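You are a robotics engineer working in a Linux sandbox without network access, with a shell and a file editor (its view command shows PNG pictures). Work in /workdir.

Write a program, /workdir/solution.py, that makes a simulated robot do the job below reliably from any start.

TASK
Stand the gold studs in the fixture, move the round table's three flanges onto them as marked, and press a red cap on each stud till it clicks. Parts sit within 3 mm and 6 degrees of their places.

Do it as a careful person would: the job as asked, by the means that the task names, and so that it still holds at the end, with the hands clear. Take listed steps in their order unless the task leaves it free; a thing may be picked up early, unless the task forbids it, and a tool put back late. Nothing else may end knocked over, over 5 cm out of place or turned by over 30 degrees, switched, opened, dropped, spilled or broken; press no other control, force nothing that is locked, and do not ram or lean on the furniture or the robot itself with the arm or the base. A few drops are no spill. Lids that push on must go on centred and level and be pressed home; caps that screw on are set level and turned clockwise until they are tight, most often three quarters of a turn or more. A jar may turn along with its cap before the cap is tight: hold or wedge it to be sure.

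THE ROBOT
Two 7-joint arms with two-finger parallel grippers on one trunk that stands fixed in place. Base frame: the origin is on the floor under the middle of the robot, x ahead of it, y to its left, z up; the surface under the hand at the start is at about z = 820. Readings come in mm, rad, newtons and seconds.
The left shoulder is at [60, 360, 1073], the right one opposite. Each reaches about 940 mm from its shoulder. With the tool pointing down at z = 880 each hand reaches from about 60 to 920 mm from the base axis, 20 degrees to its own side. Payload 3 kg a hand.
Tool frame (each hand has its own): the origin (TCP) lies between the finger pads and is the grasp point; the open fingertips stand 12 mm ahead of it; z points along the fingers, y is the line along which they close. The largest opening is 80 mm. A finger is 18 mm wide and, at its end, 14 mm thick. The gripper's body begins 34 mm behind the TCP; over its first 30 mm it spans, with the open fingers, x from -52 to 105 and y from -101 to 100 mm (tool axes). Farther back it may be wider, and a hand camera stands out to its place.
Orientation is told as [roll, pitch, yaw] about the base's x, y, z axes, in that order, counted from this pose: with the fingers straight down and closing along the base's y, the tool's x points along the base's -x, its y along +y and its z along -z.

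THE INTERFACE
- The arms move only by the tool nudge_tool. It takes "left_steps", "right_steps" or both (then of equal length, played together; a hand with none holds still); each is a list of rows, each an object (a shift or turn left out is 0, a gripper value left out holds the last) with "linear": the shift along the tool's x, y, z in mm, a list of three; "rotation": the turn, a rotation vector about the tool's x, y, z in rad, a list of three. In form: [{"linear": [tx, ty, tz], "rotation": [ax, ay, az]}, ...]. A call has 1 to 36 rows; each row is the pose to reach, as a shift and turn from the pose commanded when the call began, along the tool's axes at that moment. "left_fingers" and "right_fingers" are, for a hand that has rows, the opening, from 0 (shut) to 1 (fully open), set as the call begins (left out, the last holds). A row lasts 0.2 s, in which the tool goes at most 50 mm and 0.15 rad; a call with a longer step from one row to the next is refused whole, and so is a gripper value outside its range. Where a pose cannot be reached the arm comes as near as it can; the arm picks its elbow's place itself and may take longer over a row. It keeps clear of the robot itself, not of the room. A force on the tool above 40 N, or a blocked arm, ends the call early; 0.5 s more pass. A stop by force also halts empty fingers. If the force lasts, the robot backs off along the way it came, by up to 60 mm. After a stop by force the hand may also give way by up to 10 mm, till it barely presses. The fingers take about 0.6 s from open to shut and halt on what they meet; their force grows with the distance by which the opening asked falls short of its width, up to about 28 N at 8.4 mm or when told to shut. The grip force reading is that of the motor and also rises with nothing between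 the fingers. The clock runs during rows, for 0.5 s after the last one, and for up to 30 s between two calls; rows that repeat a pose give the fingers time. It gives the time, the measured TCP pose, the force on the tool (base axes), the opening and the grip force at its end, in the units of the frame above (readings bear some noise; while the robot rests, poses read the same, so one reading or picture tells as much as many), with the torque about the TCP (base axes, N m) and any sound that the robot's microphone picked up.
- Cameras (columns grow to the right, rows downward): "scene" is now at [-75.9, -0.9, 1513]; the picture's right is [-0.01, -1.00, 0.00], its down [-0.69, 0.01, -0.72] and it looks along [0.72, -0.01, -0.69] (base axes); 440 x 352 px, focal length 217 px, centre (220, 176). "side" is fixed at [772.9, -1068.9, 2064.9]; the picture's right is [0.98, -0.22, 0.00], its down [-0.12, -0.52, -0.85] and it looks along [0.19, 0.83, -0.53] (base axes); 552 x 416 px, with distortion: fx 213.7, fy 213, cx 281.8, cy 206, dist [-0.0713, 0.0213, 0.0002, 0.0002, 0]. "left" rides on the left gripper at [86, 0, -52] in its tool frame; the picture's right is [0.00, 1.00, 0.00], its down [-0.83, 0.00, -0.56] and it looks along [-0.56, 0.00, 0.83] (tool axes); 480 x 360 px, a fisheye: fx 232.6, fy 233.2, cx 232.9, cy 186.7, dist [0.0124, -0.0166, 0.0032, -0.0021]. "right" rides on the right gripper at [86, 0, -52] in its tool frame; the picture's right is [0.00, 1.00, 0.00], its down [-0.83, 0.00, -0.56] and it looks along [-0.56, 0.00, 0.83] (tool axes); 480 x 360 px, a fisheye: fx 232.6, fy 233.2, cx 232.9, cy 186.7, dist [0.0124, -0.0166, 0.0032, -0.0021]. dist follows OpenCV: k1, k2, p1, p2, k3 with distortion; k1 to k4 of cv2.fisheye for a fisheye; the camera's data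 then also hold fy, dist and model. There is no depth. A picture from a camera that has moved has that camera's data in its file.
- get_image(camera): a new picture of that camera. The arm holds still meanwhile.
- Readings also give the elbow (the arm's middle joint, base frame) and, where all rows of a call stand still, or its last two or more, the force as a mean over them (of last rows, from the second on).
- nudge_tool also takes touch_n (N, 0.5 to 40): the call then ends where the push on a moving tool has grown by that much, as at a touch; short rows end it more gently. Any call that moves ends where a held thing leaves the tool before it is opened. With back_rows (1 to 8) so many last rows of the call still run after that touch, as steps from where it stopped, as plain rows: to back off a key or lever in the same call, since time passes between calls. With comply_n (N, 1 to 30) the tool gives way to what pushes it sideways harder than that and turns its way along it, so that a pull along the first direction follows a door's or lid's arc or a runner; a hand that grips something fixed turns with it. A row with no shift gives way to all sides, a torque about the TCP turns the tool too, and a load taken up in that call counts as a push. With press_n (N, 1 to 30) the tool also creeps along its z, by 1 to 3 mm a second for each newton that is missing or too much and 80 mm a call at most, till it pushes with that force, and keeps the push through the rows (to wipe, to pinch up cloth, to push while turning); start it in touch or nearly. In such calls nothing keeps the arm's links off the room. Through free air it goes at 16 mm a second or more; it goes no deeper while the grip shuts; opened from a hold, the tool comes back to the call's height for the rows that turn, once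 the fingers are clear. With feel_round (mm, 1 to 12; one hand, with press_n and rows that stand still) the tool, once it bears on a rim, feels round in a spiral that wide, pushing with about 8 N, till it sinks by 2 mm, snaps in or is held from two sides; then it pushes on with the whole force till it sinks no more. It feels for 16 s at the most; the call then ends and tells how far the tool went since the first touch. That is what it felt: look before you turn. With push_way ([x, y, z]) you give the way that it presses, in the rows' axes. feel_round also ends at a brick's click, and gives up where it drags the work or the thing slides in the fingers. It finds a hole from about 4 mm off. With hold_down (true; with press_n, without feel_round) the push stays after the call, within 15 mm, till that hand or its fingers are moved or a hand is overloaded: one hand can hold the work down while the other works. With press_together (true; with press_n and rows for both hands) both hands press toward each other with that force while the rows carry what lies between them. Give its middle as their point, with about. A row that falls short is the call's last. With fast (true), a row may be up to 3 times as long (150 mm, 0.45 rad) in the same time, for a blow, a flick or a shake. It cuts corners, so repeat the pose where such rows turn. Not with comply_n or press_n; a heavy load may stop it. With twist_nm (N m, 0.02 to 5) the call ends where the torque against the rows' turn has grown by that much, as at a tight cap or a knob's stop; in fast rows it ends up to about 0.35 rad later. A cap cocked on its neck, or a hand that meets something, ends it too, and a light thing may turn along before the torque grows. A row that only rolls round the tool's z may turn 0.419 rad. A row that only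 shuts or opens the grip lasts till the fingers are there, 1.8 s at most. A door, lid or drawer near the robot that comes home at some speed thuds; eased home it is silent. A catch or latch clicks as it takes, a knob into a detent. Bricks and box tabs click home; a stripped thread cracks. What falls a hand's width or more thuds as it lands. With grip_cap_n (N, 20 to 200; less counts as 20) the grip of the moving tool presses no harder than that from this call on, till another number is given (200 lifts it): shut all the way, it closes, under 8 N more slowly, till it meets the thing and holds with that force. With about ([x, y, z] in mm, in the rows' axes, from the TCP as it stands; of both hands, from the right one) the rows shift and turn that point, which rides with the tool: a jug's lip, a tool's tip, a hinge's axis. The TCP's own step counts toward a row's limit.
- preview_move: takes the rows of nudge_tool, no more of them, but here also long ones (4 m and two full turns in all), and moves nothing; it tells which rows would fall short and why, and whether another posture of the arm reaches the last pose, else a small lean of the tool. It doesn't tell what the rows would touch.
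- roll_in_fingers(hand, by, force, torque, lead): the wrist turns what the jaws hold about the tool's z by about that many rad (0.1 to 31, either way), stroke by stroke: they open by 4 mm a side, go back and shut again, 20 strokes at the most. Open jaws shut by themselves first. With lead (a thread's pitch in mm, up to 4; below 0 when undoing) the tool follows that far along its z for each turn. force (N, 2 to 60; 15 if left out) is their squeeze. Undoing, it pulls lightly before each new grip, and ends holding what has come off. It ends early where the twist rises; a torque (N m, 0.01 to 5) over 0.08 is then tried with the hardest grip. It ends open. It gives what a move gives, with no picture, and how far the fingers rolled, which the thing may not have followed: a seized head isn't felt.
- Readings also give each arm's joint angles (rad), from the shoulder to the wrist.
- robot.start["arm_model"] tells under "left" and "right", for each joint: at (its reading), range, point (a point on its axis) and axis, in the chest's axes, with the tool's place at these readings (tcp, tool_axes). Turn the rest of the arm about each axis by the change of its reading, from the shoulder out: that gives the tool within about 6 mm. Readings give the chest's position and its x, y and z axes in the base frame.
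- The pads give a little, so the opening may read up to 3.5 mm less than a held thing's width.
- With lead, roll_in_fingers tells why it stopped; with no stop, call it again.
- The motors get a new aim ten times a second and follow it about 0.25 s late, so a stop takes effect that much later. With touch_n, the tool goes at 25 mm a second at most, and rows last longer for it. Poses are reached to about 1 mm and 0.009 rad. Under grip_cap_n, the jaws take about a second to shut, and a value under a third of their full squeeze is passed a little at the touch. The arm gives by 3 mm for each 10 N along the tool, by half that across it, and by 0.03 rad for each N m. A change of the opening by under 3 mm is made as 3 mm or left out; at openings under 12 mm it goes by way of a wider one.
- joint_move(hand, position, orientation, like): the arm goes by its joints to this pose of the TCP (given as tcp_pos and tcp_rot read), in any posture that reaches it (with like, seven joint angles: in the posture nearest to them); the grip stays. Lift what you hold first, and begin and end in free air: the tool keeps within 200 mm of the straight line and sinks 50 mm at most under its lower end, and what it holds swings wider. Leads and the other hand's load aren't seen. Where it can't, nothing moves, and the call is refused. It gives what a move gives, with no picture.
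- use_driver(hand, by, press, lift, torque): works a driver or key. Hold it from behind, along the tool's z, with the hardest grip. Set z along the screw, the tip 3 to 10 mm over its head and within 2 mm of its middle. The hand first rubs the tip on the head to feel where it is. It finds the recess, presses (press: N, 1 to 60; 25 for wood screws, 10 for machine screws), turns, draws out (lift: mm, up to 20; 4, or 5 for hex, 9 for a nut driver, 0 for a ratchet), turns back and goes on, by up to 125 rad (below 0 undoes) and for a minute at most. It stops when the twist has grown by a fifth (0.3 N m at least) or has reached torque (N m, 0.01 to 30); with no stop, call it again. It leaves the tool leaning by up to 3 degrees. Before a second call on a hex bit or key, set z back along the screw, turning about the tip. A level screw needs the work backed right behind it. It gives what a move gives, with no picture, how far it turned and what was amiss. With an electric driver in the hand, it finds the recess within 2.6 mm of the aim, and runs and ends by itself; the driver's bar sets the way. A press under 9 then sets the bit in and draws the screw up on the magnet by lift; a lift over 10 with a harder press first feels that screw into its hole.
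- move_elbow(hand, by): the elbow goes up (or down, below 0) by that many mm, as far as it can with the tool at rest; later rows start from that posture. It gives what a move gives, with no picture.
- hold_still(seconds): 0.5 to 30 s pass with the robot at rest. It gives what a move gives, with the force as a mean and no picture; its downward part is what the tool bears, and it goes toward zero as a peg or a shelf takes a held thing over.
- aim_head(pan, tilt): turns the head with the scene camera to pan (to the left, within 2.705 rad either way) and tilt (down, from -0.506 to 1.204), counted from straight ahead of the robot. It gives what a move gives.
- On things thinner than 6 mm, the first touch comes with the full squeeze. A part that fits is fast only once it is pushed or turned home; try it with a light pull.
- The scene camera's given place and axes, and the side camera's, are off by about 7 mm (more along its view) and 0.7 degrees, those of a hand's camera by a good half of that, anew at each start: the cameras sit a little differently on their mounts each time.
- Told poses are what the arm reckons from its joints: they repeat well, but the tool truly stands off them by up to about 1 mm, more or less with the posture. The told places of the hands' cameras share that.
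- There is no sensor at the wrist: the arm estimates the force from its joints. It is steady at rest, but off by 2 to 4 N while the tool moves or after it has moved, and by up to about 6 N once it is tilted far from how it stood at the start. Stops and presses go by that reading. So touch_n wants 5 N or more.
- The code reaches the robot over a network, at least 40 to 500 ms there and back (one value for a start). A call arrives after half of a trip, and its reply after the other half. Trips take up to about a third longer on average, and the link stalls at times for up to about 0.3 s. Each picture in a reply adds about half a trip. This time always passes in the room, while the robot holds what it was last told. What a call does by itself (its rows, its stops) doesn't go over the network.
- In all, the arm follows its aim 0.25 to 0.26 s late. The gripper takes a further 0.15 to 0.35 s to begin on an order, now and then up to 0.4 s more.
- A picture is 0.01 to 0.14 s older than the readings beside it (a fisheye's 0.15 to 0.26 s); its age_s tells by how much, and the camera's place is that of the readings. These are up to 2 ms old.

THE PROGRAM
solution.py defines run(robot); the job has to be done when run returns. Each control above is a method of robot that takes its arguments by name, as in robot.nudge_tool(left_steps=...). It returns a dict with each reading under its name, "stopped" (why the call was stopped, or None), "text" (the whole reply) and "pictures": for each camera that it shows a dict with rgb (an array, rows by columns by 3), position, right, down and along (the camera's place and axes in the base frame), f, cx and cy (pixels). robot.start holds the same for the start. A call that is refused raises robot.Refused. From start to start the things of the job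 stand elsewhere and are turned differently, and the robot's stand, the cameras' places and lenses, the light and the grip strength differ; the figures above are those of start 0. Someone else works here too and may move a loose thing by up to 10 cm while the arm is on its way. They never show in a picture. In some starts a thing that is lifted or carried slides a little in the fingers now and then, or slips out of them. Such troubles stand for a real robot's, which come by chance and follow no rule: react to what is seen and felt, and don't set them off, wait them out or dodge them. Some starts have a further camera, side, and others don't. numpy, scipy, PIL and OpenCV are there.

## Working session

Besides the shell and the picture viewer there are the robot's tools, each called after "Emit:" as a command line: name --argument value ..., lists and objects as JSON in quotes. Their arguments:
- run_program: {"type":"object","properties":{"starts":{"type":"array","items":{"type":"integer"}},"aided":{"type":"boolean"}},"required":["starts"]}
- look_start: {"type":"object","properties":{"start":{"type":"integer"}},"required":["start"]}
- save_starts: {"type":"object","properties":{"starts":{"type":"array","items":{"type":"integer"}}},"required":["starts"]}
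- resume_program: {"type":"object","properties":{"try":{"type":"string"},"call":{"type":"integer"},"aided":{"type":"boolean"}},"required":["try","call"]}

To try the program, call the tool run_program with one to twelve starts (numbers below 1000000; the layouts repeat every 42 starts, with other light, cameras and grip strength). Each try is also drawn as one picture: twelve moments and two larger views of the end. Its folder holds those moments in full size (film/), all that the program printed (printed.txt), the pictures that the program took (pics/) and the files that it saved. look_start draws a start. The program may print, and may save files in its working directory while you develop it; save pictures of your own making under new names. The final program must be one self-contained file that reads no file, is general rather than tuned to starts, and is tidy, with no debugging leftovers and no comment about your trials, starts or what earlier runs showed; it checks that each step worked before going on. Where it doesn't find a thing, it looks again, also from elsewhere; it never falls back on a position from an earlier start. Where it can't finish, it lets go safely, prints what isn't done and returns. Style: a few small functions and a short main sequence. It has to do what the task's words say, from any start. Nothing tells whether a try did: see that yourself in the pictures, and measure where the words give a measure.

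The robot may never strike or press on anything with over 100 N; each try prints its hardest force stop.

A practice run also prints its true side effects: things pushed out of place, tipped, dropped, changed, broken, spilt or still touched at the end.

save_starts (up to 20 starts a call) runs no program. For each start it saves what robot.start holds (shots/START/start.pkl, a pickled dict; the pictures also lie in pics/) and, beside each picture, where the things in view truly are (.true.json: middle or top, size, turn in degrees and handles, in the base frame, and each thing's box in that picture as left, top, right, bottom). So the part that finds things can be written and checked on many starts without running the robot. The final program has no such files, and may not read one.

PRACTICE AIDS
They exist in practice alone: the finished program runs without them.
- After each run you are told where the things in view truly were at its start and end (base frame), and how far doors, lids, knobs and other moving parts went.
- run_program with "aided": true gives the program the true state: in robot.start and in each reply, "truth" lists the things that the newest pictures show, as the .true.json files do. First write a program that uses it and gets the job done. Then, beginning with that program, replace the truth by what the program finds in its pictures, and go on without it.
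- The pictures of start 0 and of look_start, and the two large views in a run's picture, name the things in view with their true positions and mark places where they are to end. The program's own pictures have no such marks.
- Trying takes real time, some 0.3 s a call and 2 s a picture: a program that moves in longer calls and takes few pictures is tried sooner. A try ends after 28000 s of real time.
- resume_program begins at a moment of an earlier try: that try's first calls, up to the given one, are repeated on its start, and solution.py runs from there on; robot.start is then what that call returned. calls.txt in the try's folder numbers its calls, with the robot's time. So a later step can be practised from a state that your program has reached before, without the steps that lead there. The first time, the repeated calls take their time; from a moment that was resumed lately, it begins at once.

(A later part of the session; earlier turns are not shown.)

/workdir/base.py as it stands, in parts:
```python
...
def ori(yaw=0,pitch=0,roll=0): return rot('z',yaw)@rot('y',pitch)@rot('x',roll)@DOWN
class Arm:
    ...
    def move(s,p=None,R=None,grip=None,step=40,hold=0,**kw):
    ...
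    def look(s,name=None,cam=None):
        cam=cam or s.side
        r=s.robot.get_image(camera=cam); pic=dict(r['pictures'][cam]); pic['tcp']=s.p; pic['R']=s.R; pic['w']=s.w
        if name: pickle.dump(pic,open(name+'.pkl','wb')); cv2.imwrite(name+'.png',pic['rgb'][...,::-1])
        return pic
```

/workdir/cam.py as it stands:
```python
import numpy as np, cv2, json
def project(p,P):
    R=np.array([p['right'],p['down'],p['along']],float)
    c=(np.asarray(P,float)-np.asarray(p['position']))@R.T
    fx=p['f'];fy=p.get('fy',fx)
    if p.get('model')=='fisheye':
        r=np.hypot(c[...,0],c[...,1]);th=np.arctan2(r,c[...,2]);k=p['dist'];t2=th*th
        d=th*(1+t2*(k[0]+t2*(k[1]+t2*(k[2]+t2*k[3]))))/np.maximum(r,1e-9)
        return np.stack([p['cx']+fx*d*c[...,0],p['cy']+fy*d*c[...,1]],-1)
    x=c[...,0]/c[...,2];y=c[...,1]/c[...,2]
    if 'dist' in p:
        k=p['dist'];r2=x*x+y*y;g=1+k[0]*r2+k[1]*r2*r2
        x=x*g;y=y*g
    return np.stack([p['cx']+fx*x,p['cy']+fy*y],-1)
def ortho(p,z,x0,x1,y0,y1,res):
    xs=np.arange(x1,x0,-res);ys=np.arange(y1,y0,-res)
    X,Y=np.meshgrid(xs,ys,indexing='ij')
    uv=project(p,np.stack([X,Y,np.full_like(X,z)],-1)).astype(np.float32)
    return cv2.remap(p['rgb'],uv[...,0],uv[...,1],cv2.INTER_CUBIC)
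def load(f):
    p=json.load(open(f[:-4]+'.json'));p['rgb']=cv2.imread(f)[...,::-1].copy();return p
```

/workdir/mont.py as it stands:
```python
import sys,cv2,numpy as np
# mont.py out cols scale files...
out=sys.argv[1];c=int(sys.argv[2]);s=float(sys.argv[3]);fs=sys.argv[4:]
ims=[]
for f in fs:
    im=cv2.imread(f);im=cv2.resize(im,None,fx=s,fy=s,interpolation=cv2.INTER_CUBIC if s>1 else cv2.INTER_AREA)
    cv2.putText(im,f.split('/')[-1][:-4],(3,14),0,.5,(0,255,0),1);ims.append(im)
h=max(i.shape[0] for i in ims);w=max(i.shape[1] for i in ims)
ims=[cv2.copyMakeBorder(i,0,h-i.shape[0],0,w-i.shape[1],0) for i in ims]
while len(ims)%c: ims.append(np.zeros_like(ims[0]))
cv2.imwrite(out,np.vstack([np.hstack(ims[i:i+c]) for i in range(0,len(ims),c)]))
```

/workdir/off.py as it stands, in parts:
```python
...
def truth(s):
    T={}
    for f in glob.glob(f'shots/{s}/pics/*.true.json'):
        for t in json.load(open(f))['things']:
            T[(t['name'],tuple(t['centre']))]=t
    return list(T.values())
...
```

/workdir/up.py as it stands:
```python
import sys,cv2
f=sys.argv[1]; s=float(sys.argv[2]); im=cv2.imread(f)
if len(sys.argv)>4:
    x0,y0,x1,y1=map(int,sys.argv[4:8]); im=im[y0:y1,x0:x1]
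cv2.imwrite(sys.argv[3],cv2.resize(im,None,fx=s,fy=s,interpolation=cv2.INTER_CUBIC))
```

View /workdir/v/a.png

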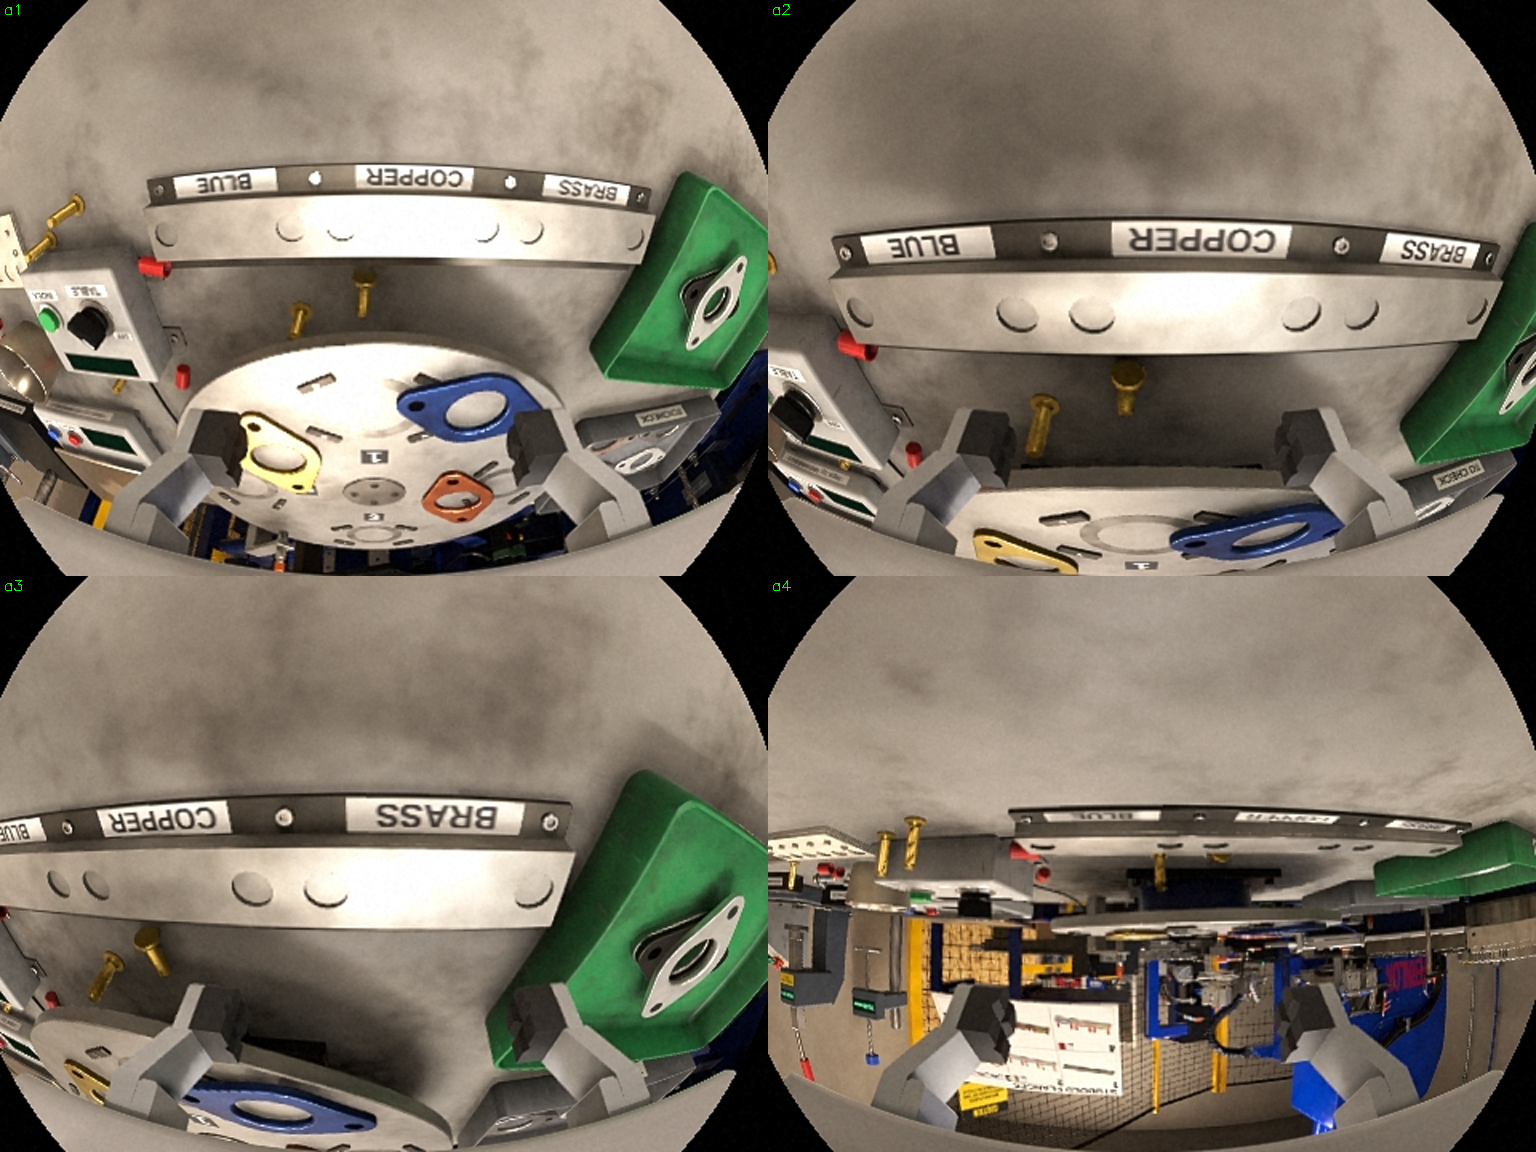

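View /workdir/v/b.png

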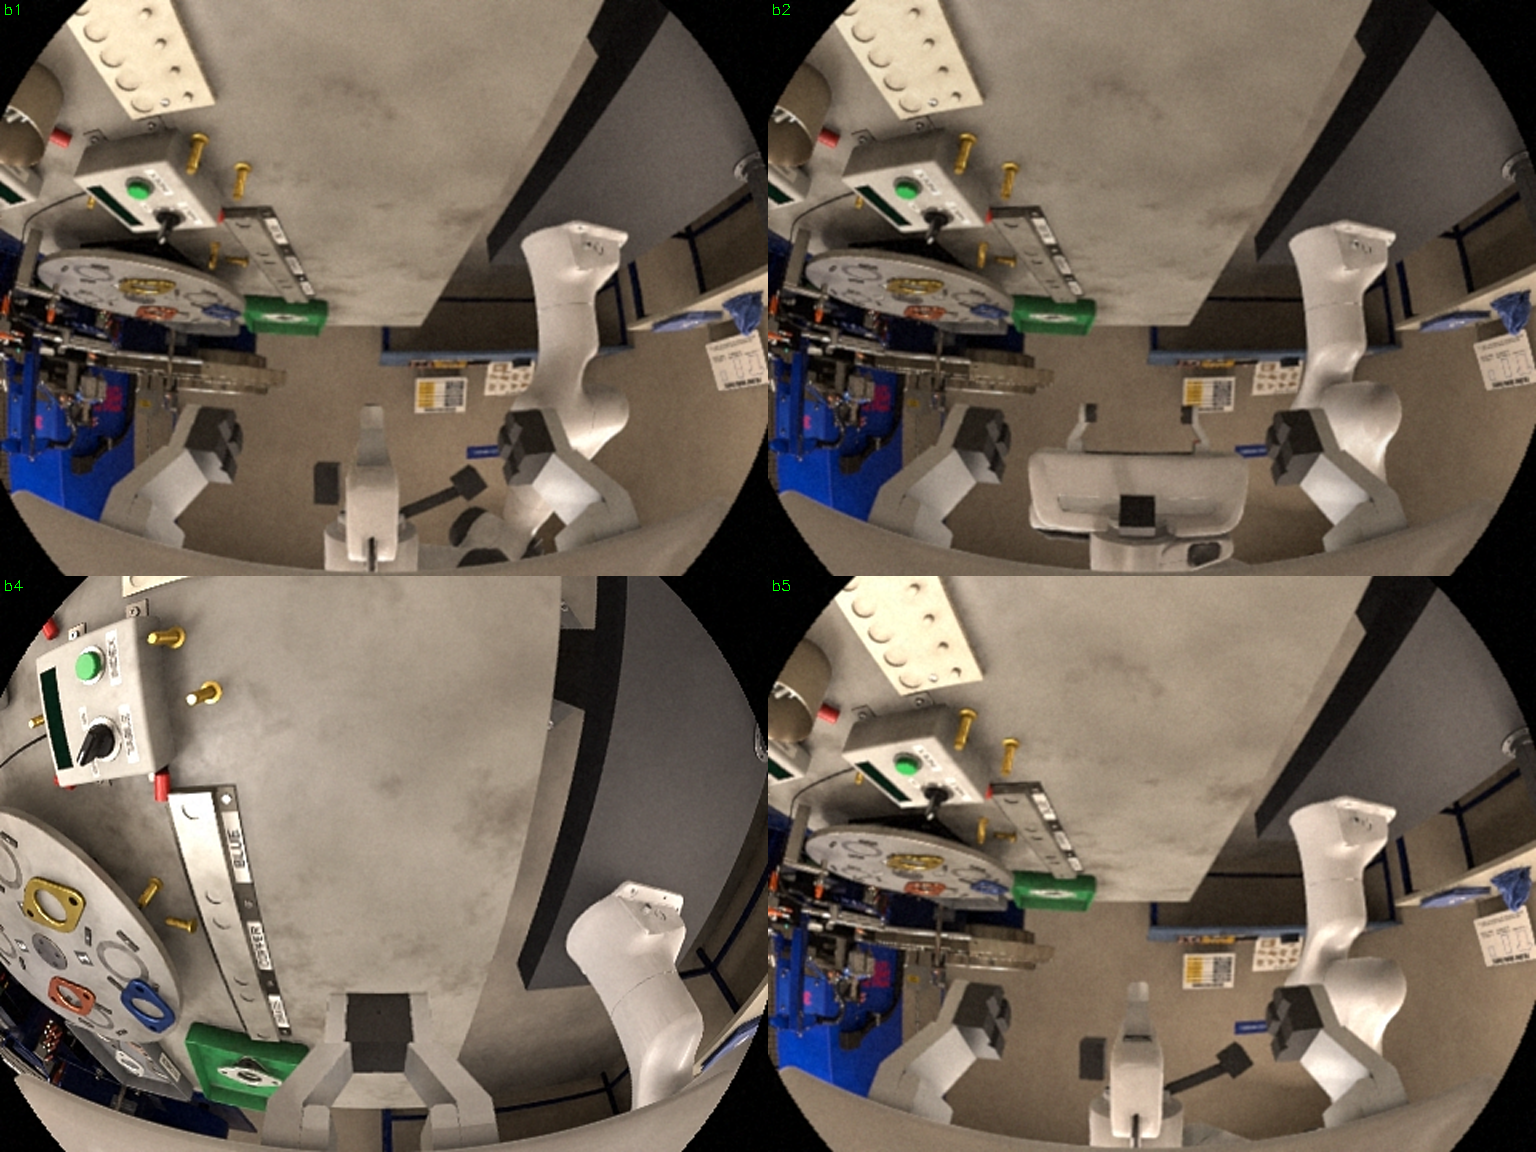

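View /workdir/runs/005_start0/film.png

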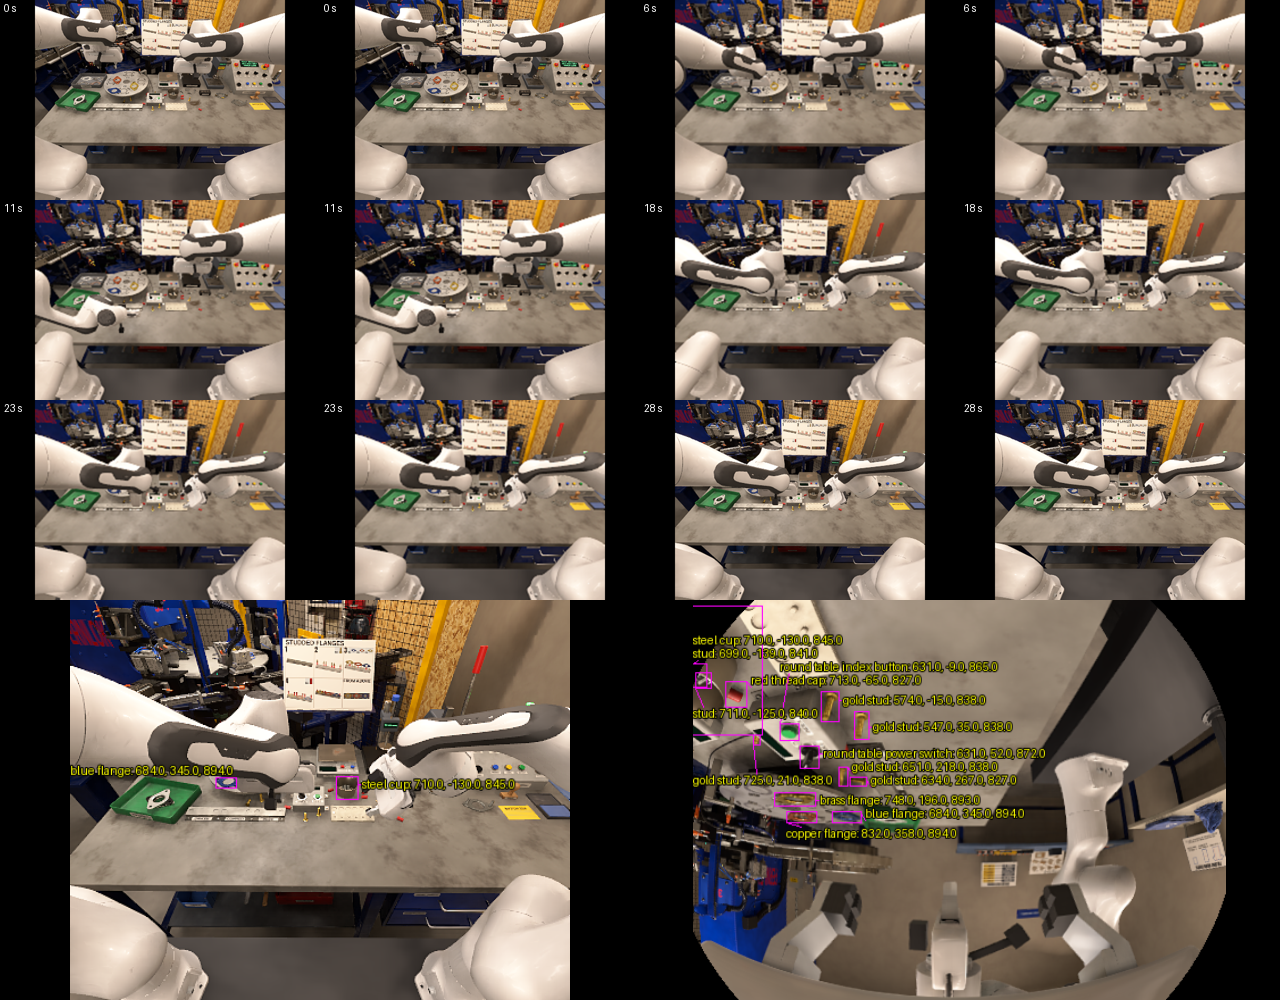

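```bash
cd /workdir; python3 - <<'EOF'
from off import truth
import json
C=json.load(open('centres.json'))
seen=set()
for s in range(46):
    for t in truth(s):
        if t['name'] not in seen: seen.add(t['name']); print(s,C[str(s%42)],t)
for s in range(42):
    T=truth(s)+(truth(s+42) if s<4 else [])
    print(s,len({tuple(t['centre']) for t in truth(s) if t['name']=='gold stud'}),len({tuple(t['centre']) for t in truth(s) if 'cap' in t['name']}),end=' | ')
EOF
python3 up.py runs/005_start0/b5.png 6 v/a.png 160 235 330 360; python3 up.py runs/005_start0/b2.png 6 v/b.png 150 235 320 360; python3 mont.py v/c.png 1 1 v/a.png v/b.png; python3 up.py shots/0/pics/000_scene.png 4 v/a.png 20 90 440 260
```

```text
0 [815.0, 275.0] {'name': 'gold stud', 'centre': [634.0, 267.0, 827.0], 'size': [18.0, 18.0, 37.0], 'yaw': 91.0, 'tilt': 97, 'foot_top_z': [812.0, 842.0], 'box': [206, 110, 217, 128]}
0 [815.0, 275.0] {'name': 'brass flange', 'centre': [748.0, 196.0, 893.0], 'size': [118.0, 71.0, 6.0], 'yaw': 13.0, 'tilt': 3, 'foot_top_z': [887.0, 899.0], 'box': [151, 170, 192, 226]}
0 [815.0, 275.0] {'name': 'copper flange', 'centre': [832.0, 358.0, 894.0], 'size': [118.0, 71.0, 6.0], 'yaw': 16.0, 'tilt': 4, 'foot_top_z': [886.0, 901.0], 'box': [243, 211, 281, 256]}
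0 [815.0, 275.0] {'name': 'blue flange', 'centre': [684.0, 345.0, 894.0], 'size': [118.0, 71.0, 6.0], 'yaw': 73.0, 'tilt': 3, 'foot_top_z': [888.0, 900.0], 'box': [223, 145, 295, 188]}
0 [815.0, 275.0] {'name': 'red thread cap', 'centre': [672.0, -205.0, 827.0], 'size': [14.0, 14.0, 24.0], 'yaw': 176.0, 'tilt': 90, 'foot_top_z': [818.0, 835.0], 'box': [20, 152, 30, 159]}
0 [815.0, 275.0] {'name': 'round table index button', 'centre': [631.0, -9.0, 865.0], 'moves': 'slides', 'axis': [0.0, 0.0, -1.0], 'now': -0.0, 'shut_open': [0.0, 4.0], 'box': [59, 131, 71, 145]}
1 [765.0, 225.0] {'name': 'small round table', 'centre': [765.0, 225.0, 882.0], 'moves': 'turns', 'axis': [0.0, 0.0, 1.0], 'pivot': [765.0, 225.0, 880.0], 'now': 0.0, 'shut_open': [0.0, 360.0], 'box': [141, 67, 367, 262]}
2 [815.0, 375.0] {'name': 'round table power switch', 'centre': [631.0, 152.0, 872.0], 'handles': [[631.0, 152.0, 878.0]], 'moves': 'turns', 'axis': [0.0, 0.0, -1.0], 'pivot': [631.0, 152.0, 860.0], 'now': 0.0, 'shut_open': [0.0, 90.0], 'box': [153, 158, 175, 180]}
3 [715, 175] {'name': 'gauge plunger', 'centre': [803.0, -415.0, 1027.0], 'handles': [[803.0, -415.0, 1149.0]], 'moves': 'slides', 'axis': [0.0, 0.0, -1.0], 'now': 0.0, 'shut_open': [0.0, 70.0], 'box': [-21, 219, 6, 258]}
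3 [715, 175] {'name': 'stud', 'centre': [599.0, -239.0, 841.0], 'size': [18.0, 17.0, 37.0], 'yaw': 88.0, 'tilt': 96, 'foot_top_z': [827.0, 855.0], 'box': [12, 135, 22, 153]}
0 6 6 | 1 6 6 | 2 6 6 | 3 5 6 | 4 6 5 | 5 6 6 | 6 6 6 | 7 6 6 | 8 6 6 | 9 6 6 | 10 6 6 | 11 6 6 | 12 6 5 | 13 6 5 | 14 5 5 | 15 6 6 | 16 6 6 | 17 6 6 | 18 5 6 | 19 5 6 | 20 6 6 | 21 5 6 | 22 6 6 | 23 6 6 | 24 6 6 | 25 6 6 | 26 6 6 | 27 6 6 | 28 6 6 | 29 6 6 | 30 6 6 | 31 6 6 | 32 6 6 | 33 6 5 | 34 6 6 | 35 6 6 | 36 6 6 | 37 5 6 | 38 6 5 | 39 6 6 | 40 5 6 | 41 5 6 | 
```

View /workdir/v/c.png

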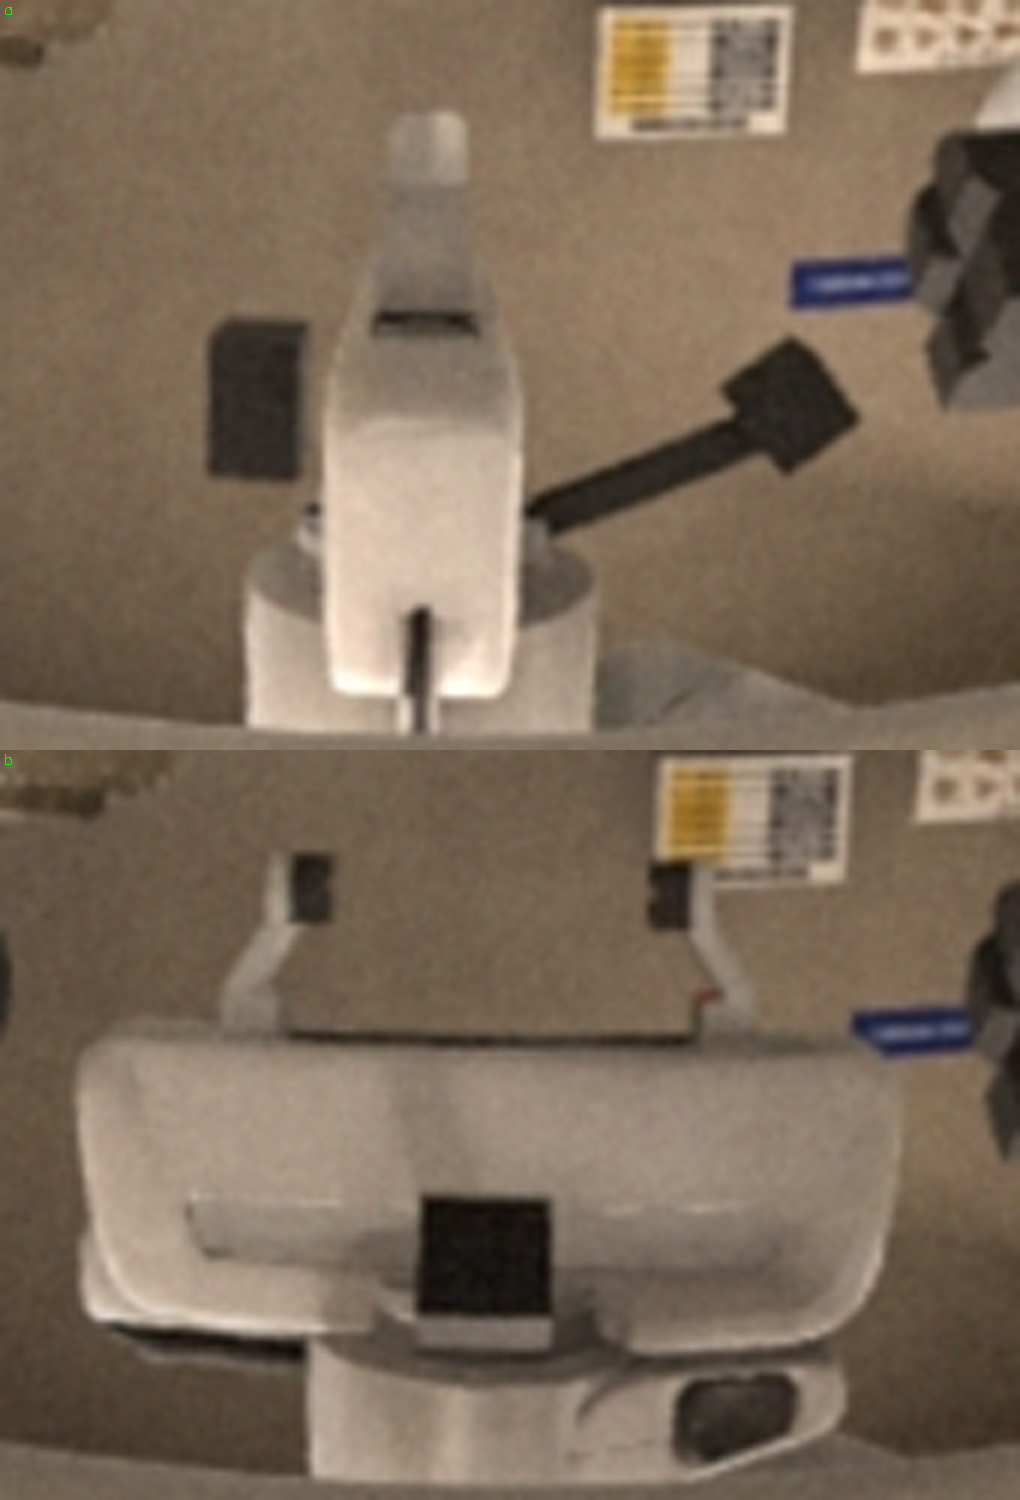

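View /workdir/v/a.png

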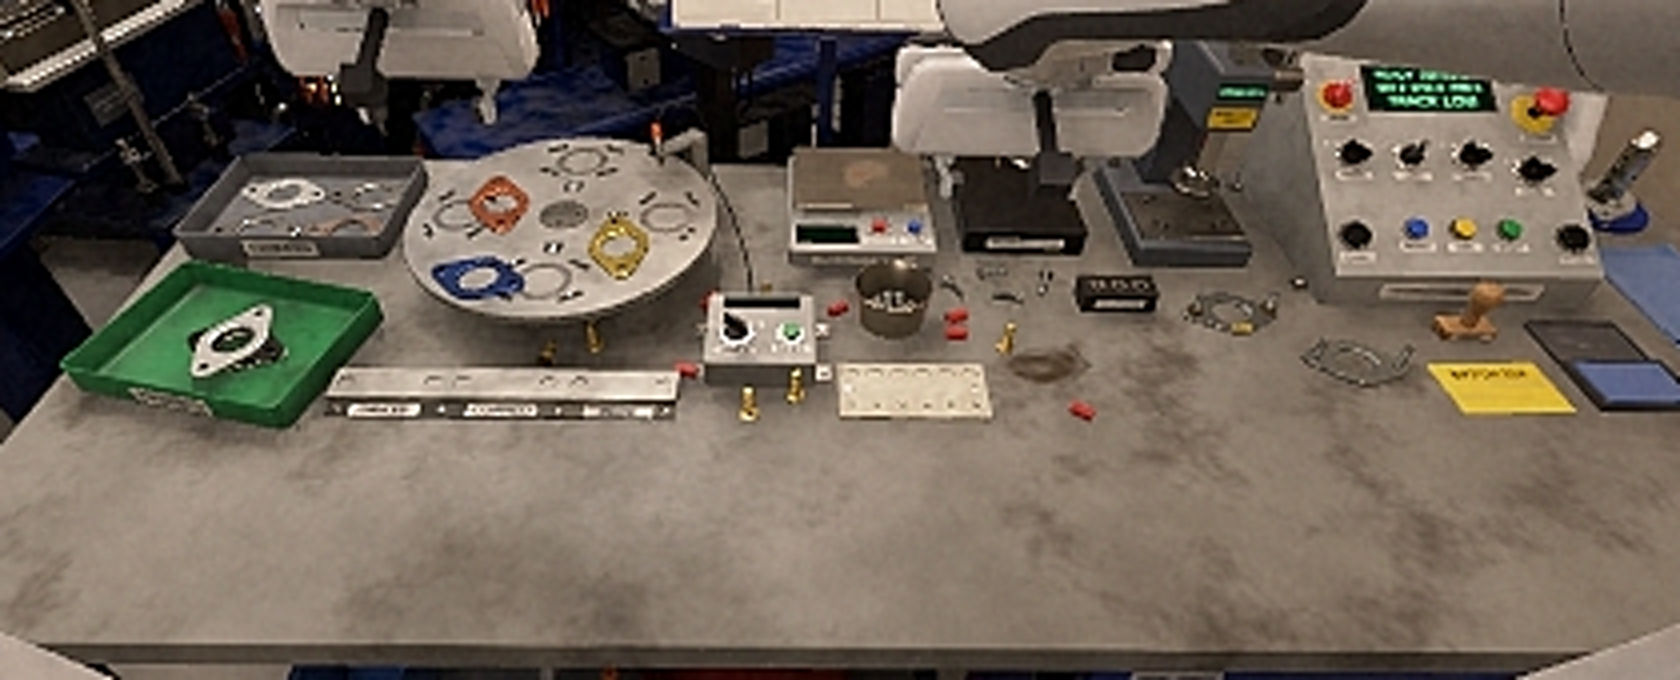

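```bash
cd /workdir; cat base.py > solution.py; cat >> solution.py <<'EOF'
def run(robot):
    L=Arm(robot,'left'); Rr=Arm(robot,'right')
    names={}
    def go(A,name,p,R,**k):
        r=A.move(p,R,hold=2,**k)
        if r['stopped'] or np.linalg.norm(A.p-p)>3: print(name,r['stopped'],A.p)
        pic=A.look(name)
        r=robot.get_image(camera=A.side) if 0 else r
        for t in r.get('truth',[]): names[(t['name'],tuple(t['centre']))]=t
    Rr.move([500,-400,1100],ori())
    i=0
    for p,o in [([600,275,1050],(0,0)),([600,150,1000],(0,0)),([600,400,1000],(0,0)),([560,275,950],(0,0)),([520,275,880],(0,0)),([520,150,880],(20,0)),([520,150,850],(20,0)),([520,150,1000],(20,0)),
                ([680,275,1000],(0,20)),([680,275,1000],(45,10)),([680,200,1000],(90,10)),([760,200,1000],(90,10)),([680,200,1000],(0,10)),([680,200,1000],(-45,10)),([680,200,1000],(-90,10)),([680,100,980],(-90,10)),([680,100,980],(0,25)),([800,275,1020],(0,25)),([700,0,980],(0,25))]:
        go(L,'l%02d'%i,p,ori(*o)); i+=1
    L.move([500,400,1100],ori())
    i=0
    for p,o in [([600,-200,1050],(0,0)),([600,-50,980],(0,0)),([700,-50,980],(0,20)),([700,-50,980],(60,20)),([700,-150,980],(-60,20)),([700,-250,960],(0,20)),([640,-450,960],(0,10)),([640,-450,900],(0,0)),([600,-600,1000],(0,0)),([560,-750,1050],(-30,0)),([400,-750,1050],(-60,0)),([520,-50,950],(0,0)),([500,-50,860],(0,0)),([500,20,860],(30,0))]:
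        go(Rr,'r%02d'%i,p,ori(*o)); i+=1
    for t in names.values():
        if 'gold' not in t['name'] and 'cap' not in t['name']: print(t)
EOF
```

```text
(no output)
```

Emit:
run_program --starts '[0]' --aided true

```text
start 0: the program ran to its end; ended at 83 s after 68 calls; force stops 0; side effects: none; picture: runs/006_start0/film.png
truly, at the start (base frame, mm): gold stud middle [634.0, 267.0, 827.0], turned 91.0 degrees; gold stud middle [651.0, 218.0, 838.0], turned -99.0 degrees; gold stud middle [547.0, 35.0, 838.0], turned -56.0 degrees; gold stud middle [574.0, -15.0, 838.0], turned 151.0 degrees; gold stud middle [655.0, -261.0, 838.0], turned -24.0 degrees; gold stud middle [725.0, 21.0, 838.0], turned 55.0 degrees; brass flange middle [748.0, 196.0, 893.0], turned 13.0 degrees; copper flange middle [832.0, 358.0, 894.0], turned 16.0 degrees; blue flange middle [684.0, 345.0, 894.0], turned 73.0 degrees; red thread cap middle [672.0, -205.0, 827.0], turned 176.0 degrees; red thread cap middle [603.0, 107.0, 831.0], turned -93.0 degrees; red thread cap middle [713.0, -65.0, 827.0], turned 29.0 degrees; red thread cap middle [703.0, -210.0, 827.0], turned -155.0 degrees; red thread cap middle [726.0, 90.0, 827.0], turned 67.0 degrees; red thread cap middle [550.0, -325.0, 827.0], turned 144.0 degrees; round table index button middle [631.0, -9.0, 865.0], slid to -0.0 (shut 0.0, open 4.0)
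truly, at the end (base frame, mm): gold stud middle [634.0, 267.0, 827.0], turned 91.0 degrees; gold stud middle [651.0, 218.0, 838.0], turned -99.0 degrees; gold stud middle [547.0, 35.0, 838.0], turned -56.0 degrees; gold stud middle [574.0, -15.0, 838.0], turned 151.0 degrees; gold stud middle [655.0, -261.0, 838.0], turned -24.0 degrees; gold stud middle [725.0, 21.0, 838.0], turned 55.0 degrees; brass flange middle [748.0, 196.0, 893.0], turned 13.0 degrees; copper flange middle [832.0, 358.0, 894.0], turned 16.0 degrees; blue flange middle [684.0, 345.0, 894.0], turned 73.0 degrees; red thread cap middle [672.0, -205.0, 827.0], turned 176.0 degrees; red thread cap middle [603.0, 107.0, 831.0], turned -93.0 degrees; red thread cap middle [713.0, -65.0, 827.0], turned 29.0 degrees; red thread cap middle [703.0, -210.0, 827.0], turned -155.0 degrees; red thread cap middle [726.0, 90.0, 827.0], turned 67.0 degrees; red thread cap middle [550.0, -325.0, 827.0], turned 144.0 degrees; round table index button middle [631.0, -9.0, 865.0], slid to -0.0 (shut 0.0, open 4.0)
truly, parts that move: round table index button slides from 0 (shut) to 4 (open) mm: -0 at the start, -0 to -0 on the way, -0 at the end; small round table turns from 0 (shut) to 360 (open) degrees: 0 at the start, 0 to 0 on the way, 0 at the end; round table power switch turns from 0 (shut) to 90 (open) degrees: 0 at the start, 0 to 0 on the way, 0 at the end
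l17 None [738.3 189.2 999.5]
l18 None [724.2 131.5 994.1]
{'name': 'brass flange', 'centre': [748.0, 196.0, 893.0], 'size': [118.0, 71.0, 6.0], 'yaw': 13.0, 'tilt': 3, 'foot_top_z': [887.0, 899.0]}
{'name': 'copper flange', 'centre': [832.0, 358.0, 894.0], 'size': [118.0, 71.0, 6.0], 'yaw': 16.0, 'tilt': 4, 'foot_top_z': [886.0, 901.0]}
{'name': 'blue flange', 'centre': [684.0, 345.0, 894.0], 'size': [118.0, 71.0, 6.0], 'yaw': 73.0, 'tilt': 3, 'foot_top_z': [888.0, 900.0]}
{'name': 'small round table', 'centre': [815.0, 275.0, 882.0], 'moves': 'turns', 'axis': [0.0, 0.0, 1.0], 'pivot': [815.0, 275.0, 880.0], 'now': 0.0, 'shut_open': [0.0, 360.0]}
{'name': 'round table power switch', 'centre': [631.0, 52.0, 872.0], 'handles': [[631.0, 52.0, 878.0]], 'moves': 'turns', 'axis': [0.0, 0.0, -1.0], 'pivot': [631.0, 52.0, 860.0], 'now': 0.0, 'shut_open': [0.0, 90.0]}
{'name': 'zinc-plated flange', 'centre': [634.0, 619.0, 839.0], 'size': [118.0, 71.0, 6.0], 'yaw': 167.0, 'tilt': 0, 'foot_top_z': [836.0, 842.0]}
{'name': 'stud', 'centre': [699.0, -139.0, 841.0], 'size': [18.0, 17.0, 37.0], 'yaw': 88.0, 'tilt': 96, 'foot_top_z': [827.0, 855.0]}
{'name': 'round table index button', 'centre': [631.0, -9.0, 865.0], 'moves': 'slides', 'axis': [0.0, 0.0, -1.0], 'now': -0.0, 'shut_open': [0.0, 4.0]}
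{'name': 'stud', 'centre': [741.0, -278.0, 827.0], 'size': [18.0, 17.0, 37.0], 'yaw': -25.0, 'tilt': 97, 'foot_top_z': [812.0, 841.0]}
{'name': 'brass nut', 'centre': [717.0, -504.0, 830.0], 'size': [20.0, 17.0, 8.0], 'yaw': -87.0, 'tilt': 0, 'foot_top_z': [826.0, 834.0]}
{'name': 'hole gauge', 'centre': [740.0, -410.0, 835.0], 'size': [90.0, 40.0, 30.0], 'yaw': -90.0, 'tilt': 0, 'foot_top_z': [820.0, 850.0]}
{'name': 'bare studded flange', 'centre': [635.0, -665.0, 837.0], 'size': [118.0, 71.0, 34.0], 'yaw': -98.0, 'tilt': 0, 'foot_top_z': [820.0, 854.0]}
{'name': 'brass nut', 'centre': [722.0, -596.0, 830.0], 'size': [20.0, 17.0, 8.0], 'yaw': -87.0, 'tilt': 0, 'foot_top_z': [826.0, 834.0]}
{'name': 'index card', 'centre': [600.0, -815.0, 820.0], 'size': [127.0, 76.0, 1.0], 'yaw': -88.0, 'tilt': 0, 'foot_top_z': [820.0, 821.0]}
{'name': 'rubber stamp', 'centre': [690.0, -820.0, 859.0], 'size': [62.0, 32.0, 78.0], 'yaw': -90.0, 'tilt': 0, 'foot_top_z': [820.0, 898.0], 'handles': [[690.0, -820.0, 881.0]]}
{'name': 'stud', 'centre': [711.0, -125.0, 840.0], 'size': [18.0, 17.0, 37.0], 'yaw': -87.0, 'tilt': 85, 'foot_top_z': [826.0, 854.0]}
```

```bash
cd /workdir/runs/006_start0; python3 ../../mont.py ../../v/a.png 3 1.1 l04.png l05.png l06.png l10.png l14.png l16.png r03.png r07.png r08.png r09.png r10.png r13.png
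```

```text
(no output)
```

View /workdir/v/a.png

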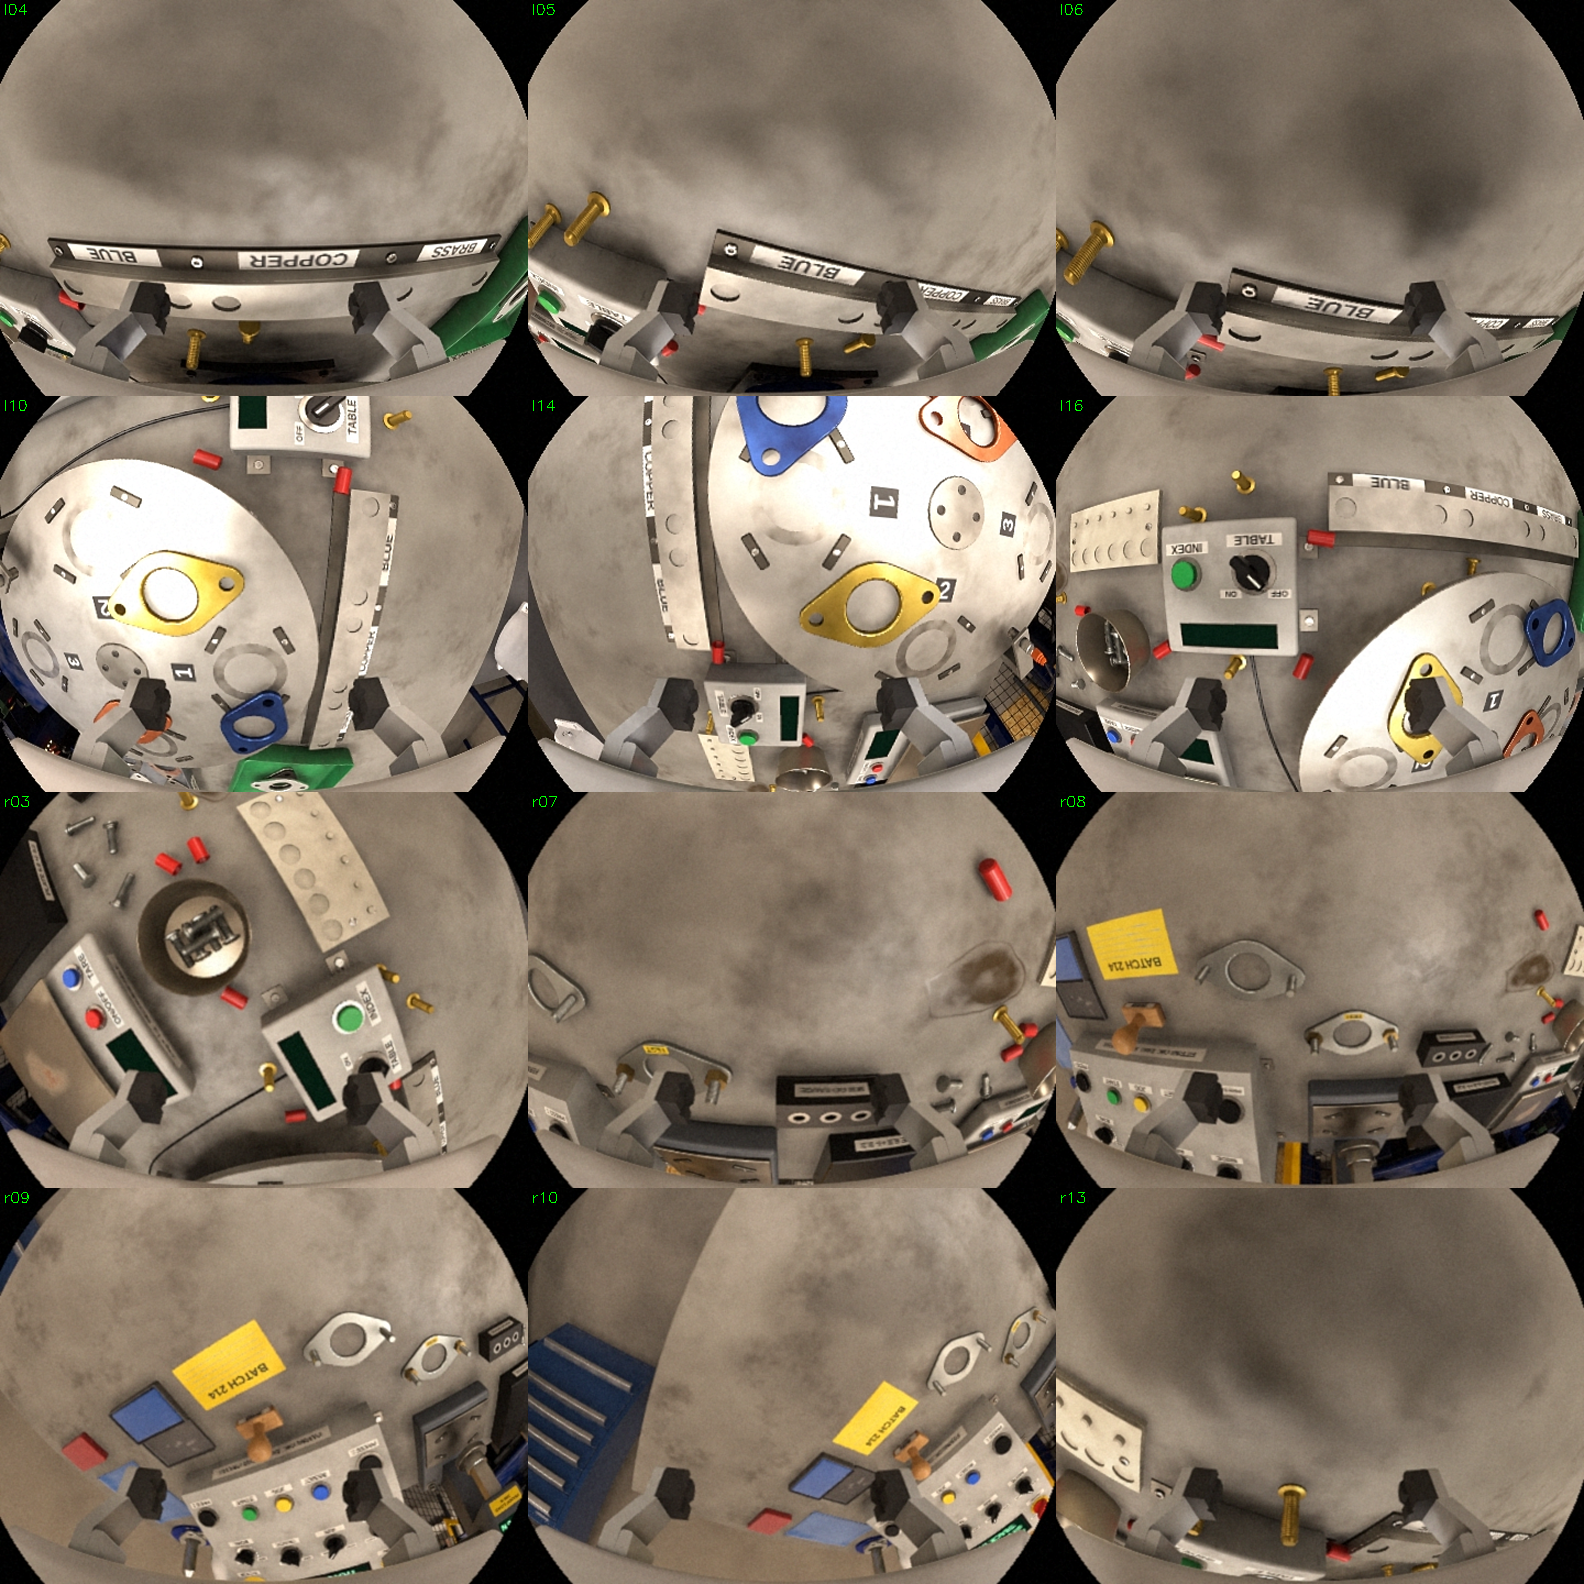

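```bash
cd /workdir
cat > ba.py <<'EOF'
import numpy as np,cv2,pickle,glob,sys
from scipy.optimize import least_squares
from scipy.spatial.transform import Rotation as Rot
from cam import project
def rays_cam(p,uv):
    x=(uv[...,0]-p['cx'])/p['f'];y=(uv[...,1]-p['cy'])/p['fy'];d=np.hypot(x,y);th=d.copy();k=p['dist']
    for _ in range(8):
        t2=th*th;th=d/(1+t2*(k[0]+t2*(k[1]+t2*(k[2]+t2*k[3]))))
    s=np.sin(th)/np.maximum(d,1e-9)
    return np.stack([x*s,y*s,np.cos(th)],-1)
def axes(p): return np.array([p['right'],p['down'],p['along']],float)
def corrected(p,m):
    A=axes(p);q=dict(p);B=Rot.from_rotvec(m[3:]).as_matrix().T@A
    q['position']=np.array(p['position'])+m[:3]@A;q['right'],q['down'],q['along']=B;return q
def rays(p,uv): return rays_cam(p,np.asarray(uv,float))@axes(p)
def onz(p,uv,z):
    d=rays(p,uv);o=np.array(p['position']);return o+d*((z-o[2])/d[...,2])[...,None]
def calib(P,verbose=True):
    sift=cv2.SIFT_create(contrastThreshold=0.02)
    F=[]
    for p in P:
        g=cv2.cvtColor(p['rgb'],cv2.COLOR_RGB2GRAY)
        mask=np.zeros(g.shape,np.uint8);cv2.circle(mask,(int(p['cx']),int(p['cy'])),245,255,-1);mask[310:]=0;mask[245:,60:170]=0;mask[245:,305:425]=0
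        k,d=sift.detectAndCompute(g,mask);uv=np.array([a.pt for a in k])-0.25;F.append((rays_cam(p,uv),d))
    I,J,A,B=[],[],[],[]
    for i in range(len(P)):
        for j in range(i):
            if np.linalg.norm(P[i]['position']-P[j]['position'])<20: continue
            m=[a for a,b in cv2.BFMatcher().knnMatch(F[i][1],F[j][1],k=2) if a.distance<0.75*b.distance]
            for a in m: I.append(i);J.append(j);A.append(F[i][0][a.queryIdx]);B.append(F[j][0][a.trainIdx])
    I,J,A,B=map(np.array,(I,J,A,B))
    def res(m):
        Q=[corrected(p,m) for p in P];R=np.array([axes(q) for q in Q]);O=np.array([q['position'] for q in Q])
        a=np.einsum('ni,nij->nj',A,R[I]);b=np.einsum('ni,nij->nj',B,R[J]);t=O[I]-O[J]
        e=np.sum(np.cross(a,b)*t,1);return 233*e/np.sqrt(np.sum(np.cross(t,a)**2,1)+np.sum(np.cross(t,b)**2,1))
    m=np.zeros(6)
    for s in (3,1,.4): r=least_squares(res,m,loss='cauchy',f_scale=s,x_scale=[1,1,1,.005,.005,.005]);m=r.x
    e=res(m)
    if verbose: print(len(e),(abs(e)<1).sum(),np.std(e[abs(e)<1]).round(3),m[:3].round(2),np.degrees(m[3:]).round(3))
    return m
if __name__=='__main__':
    M={}
    for s in 'lr':
        P=[pickle.load(open(f,'rb')) for f in sorted(glob.glob(f'runs/006_start0/{s}??.pkl'))]
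        M[s]=calib(P);calib(P[::2]);calib(P[1::2])
        p=P[0];print(axes(p)@p['R'],(p['position']-p['tcp'])@p['R'])
    pickle.dump(M,open('mount0.pkl','wb'))
EOF
time python3 ba.py
```

```text
6156 2248 0.384 [-1.07 -1.5  -0.77] [-0.062  0.015 -0.136]
1553 540 0.39 [-0.93 -1.7  -0.64] [-0.127 -0.005 -0.121]
1228 400 0.381 [ 0.33 -0.9  -0.92] [ 0.05  -0.295 -0.147]
[[-6.99995933e-04  1.00000400e+00  7.00008067e-04]
 [-8.25404149e-01 -1.20193555e-04 -5.64501369e-01]
 [-5.64499871e-01 -1.02199991e-03  8.25499607e-01]] [ 86.3022274    1.13099559 -51.79784161]
1881 546 0.445 [ 0.36 -0.91 -2.92] [-0.046  0.142 -0.393]
443 134 0.401 [ 0.88 -1.   -3.22] [-0.066  0.048 -0.395]
330 58 0.382 [  3.46  -0.14 -11.85] [-0.028 -0.415  0.025]
[[-7.000e-04  1.000e+00  8.000e-04]
 [-8.260e-01 -2.000e-04 -5.637e-01]
 [-5.637e-01 -1.100e-03  8.260e-01]] [ 86.   -0.4 -52. ]
real	0m4.449s
user	0m6.157s
sys	0m0.573s
```

```bash
cd /workdir; cat > orth.py <<'EOF'
import sys,pickle,cv2,numpy as np
from cam import *; from ba import corrected
M=pickle.load(open('mount0.pkl','rb'))
def get(n,run='006_start0'): return corrected(pickle.load(open(f'runs/{run}/{n}.pkl','rb')),M[n[0]])
def grid(n,z,x0,x1,y0,y1,res,g=20):
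    p=get(n);im=ortho(p,z,x0+815,x1+815,y0+275,y1+275,res).copy();o=im.copy()
    for x in range(int(np.ceil(x0/g))*g,x1,g):
        v=int((x1-x)/res);cv2.line(o,(0,v),(9999,v),(0,255,255),1);cv2.putText(im,str(x),(0,v-2),0,.35,(255,0,255))
    for y in range(int(np.ceil(y0/g))*g,y1,g):
        u=int((y1-y)/res);cv2.line(o,(u,0),(u,9999),(0,255,255),1);cv2.putText(im,str(y),(u+1,10),0,.35,(255,0,255))
    im=cv2.addWeighted(im,.8,o,.2,0);cv2.putText(im,f'{n} z={z}',(40,30),0,.5,(0,255,0));return im[...,::-1]
EOF
python3 - <<'EOF'
from orth import *
a=[grid(n,z,-300,-180,-220,220,.35) for n,z in (('l03',836),('l03',824),('l08',836),('l08',824))]
cv2.imwrite('v/a.png',np.vstack(a))
EOF
```

```text
(no output)
```

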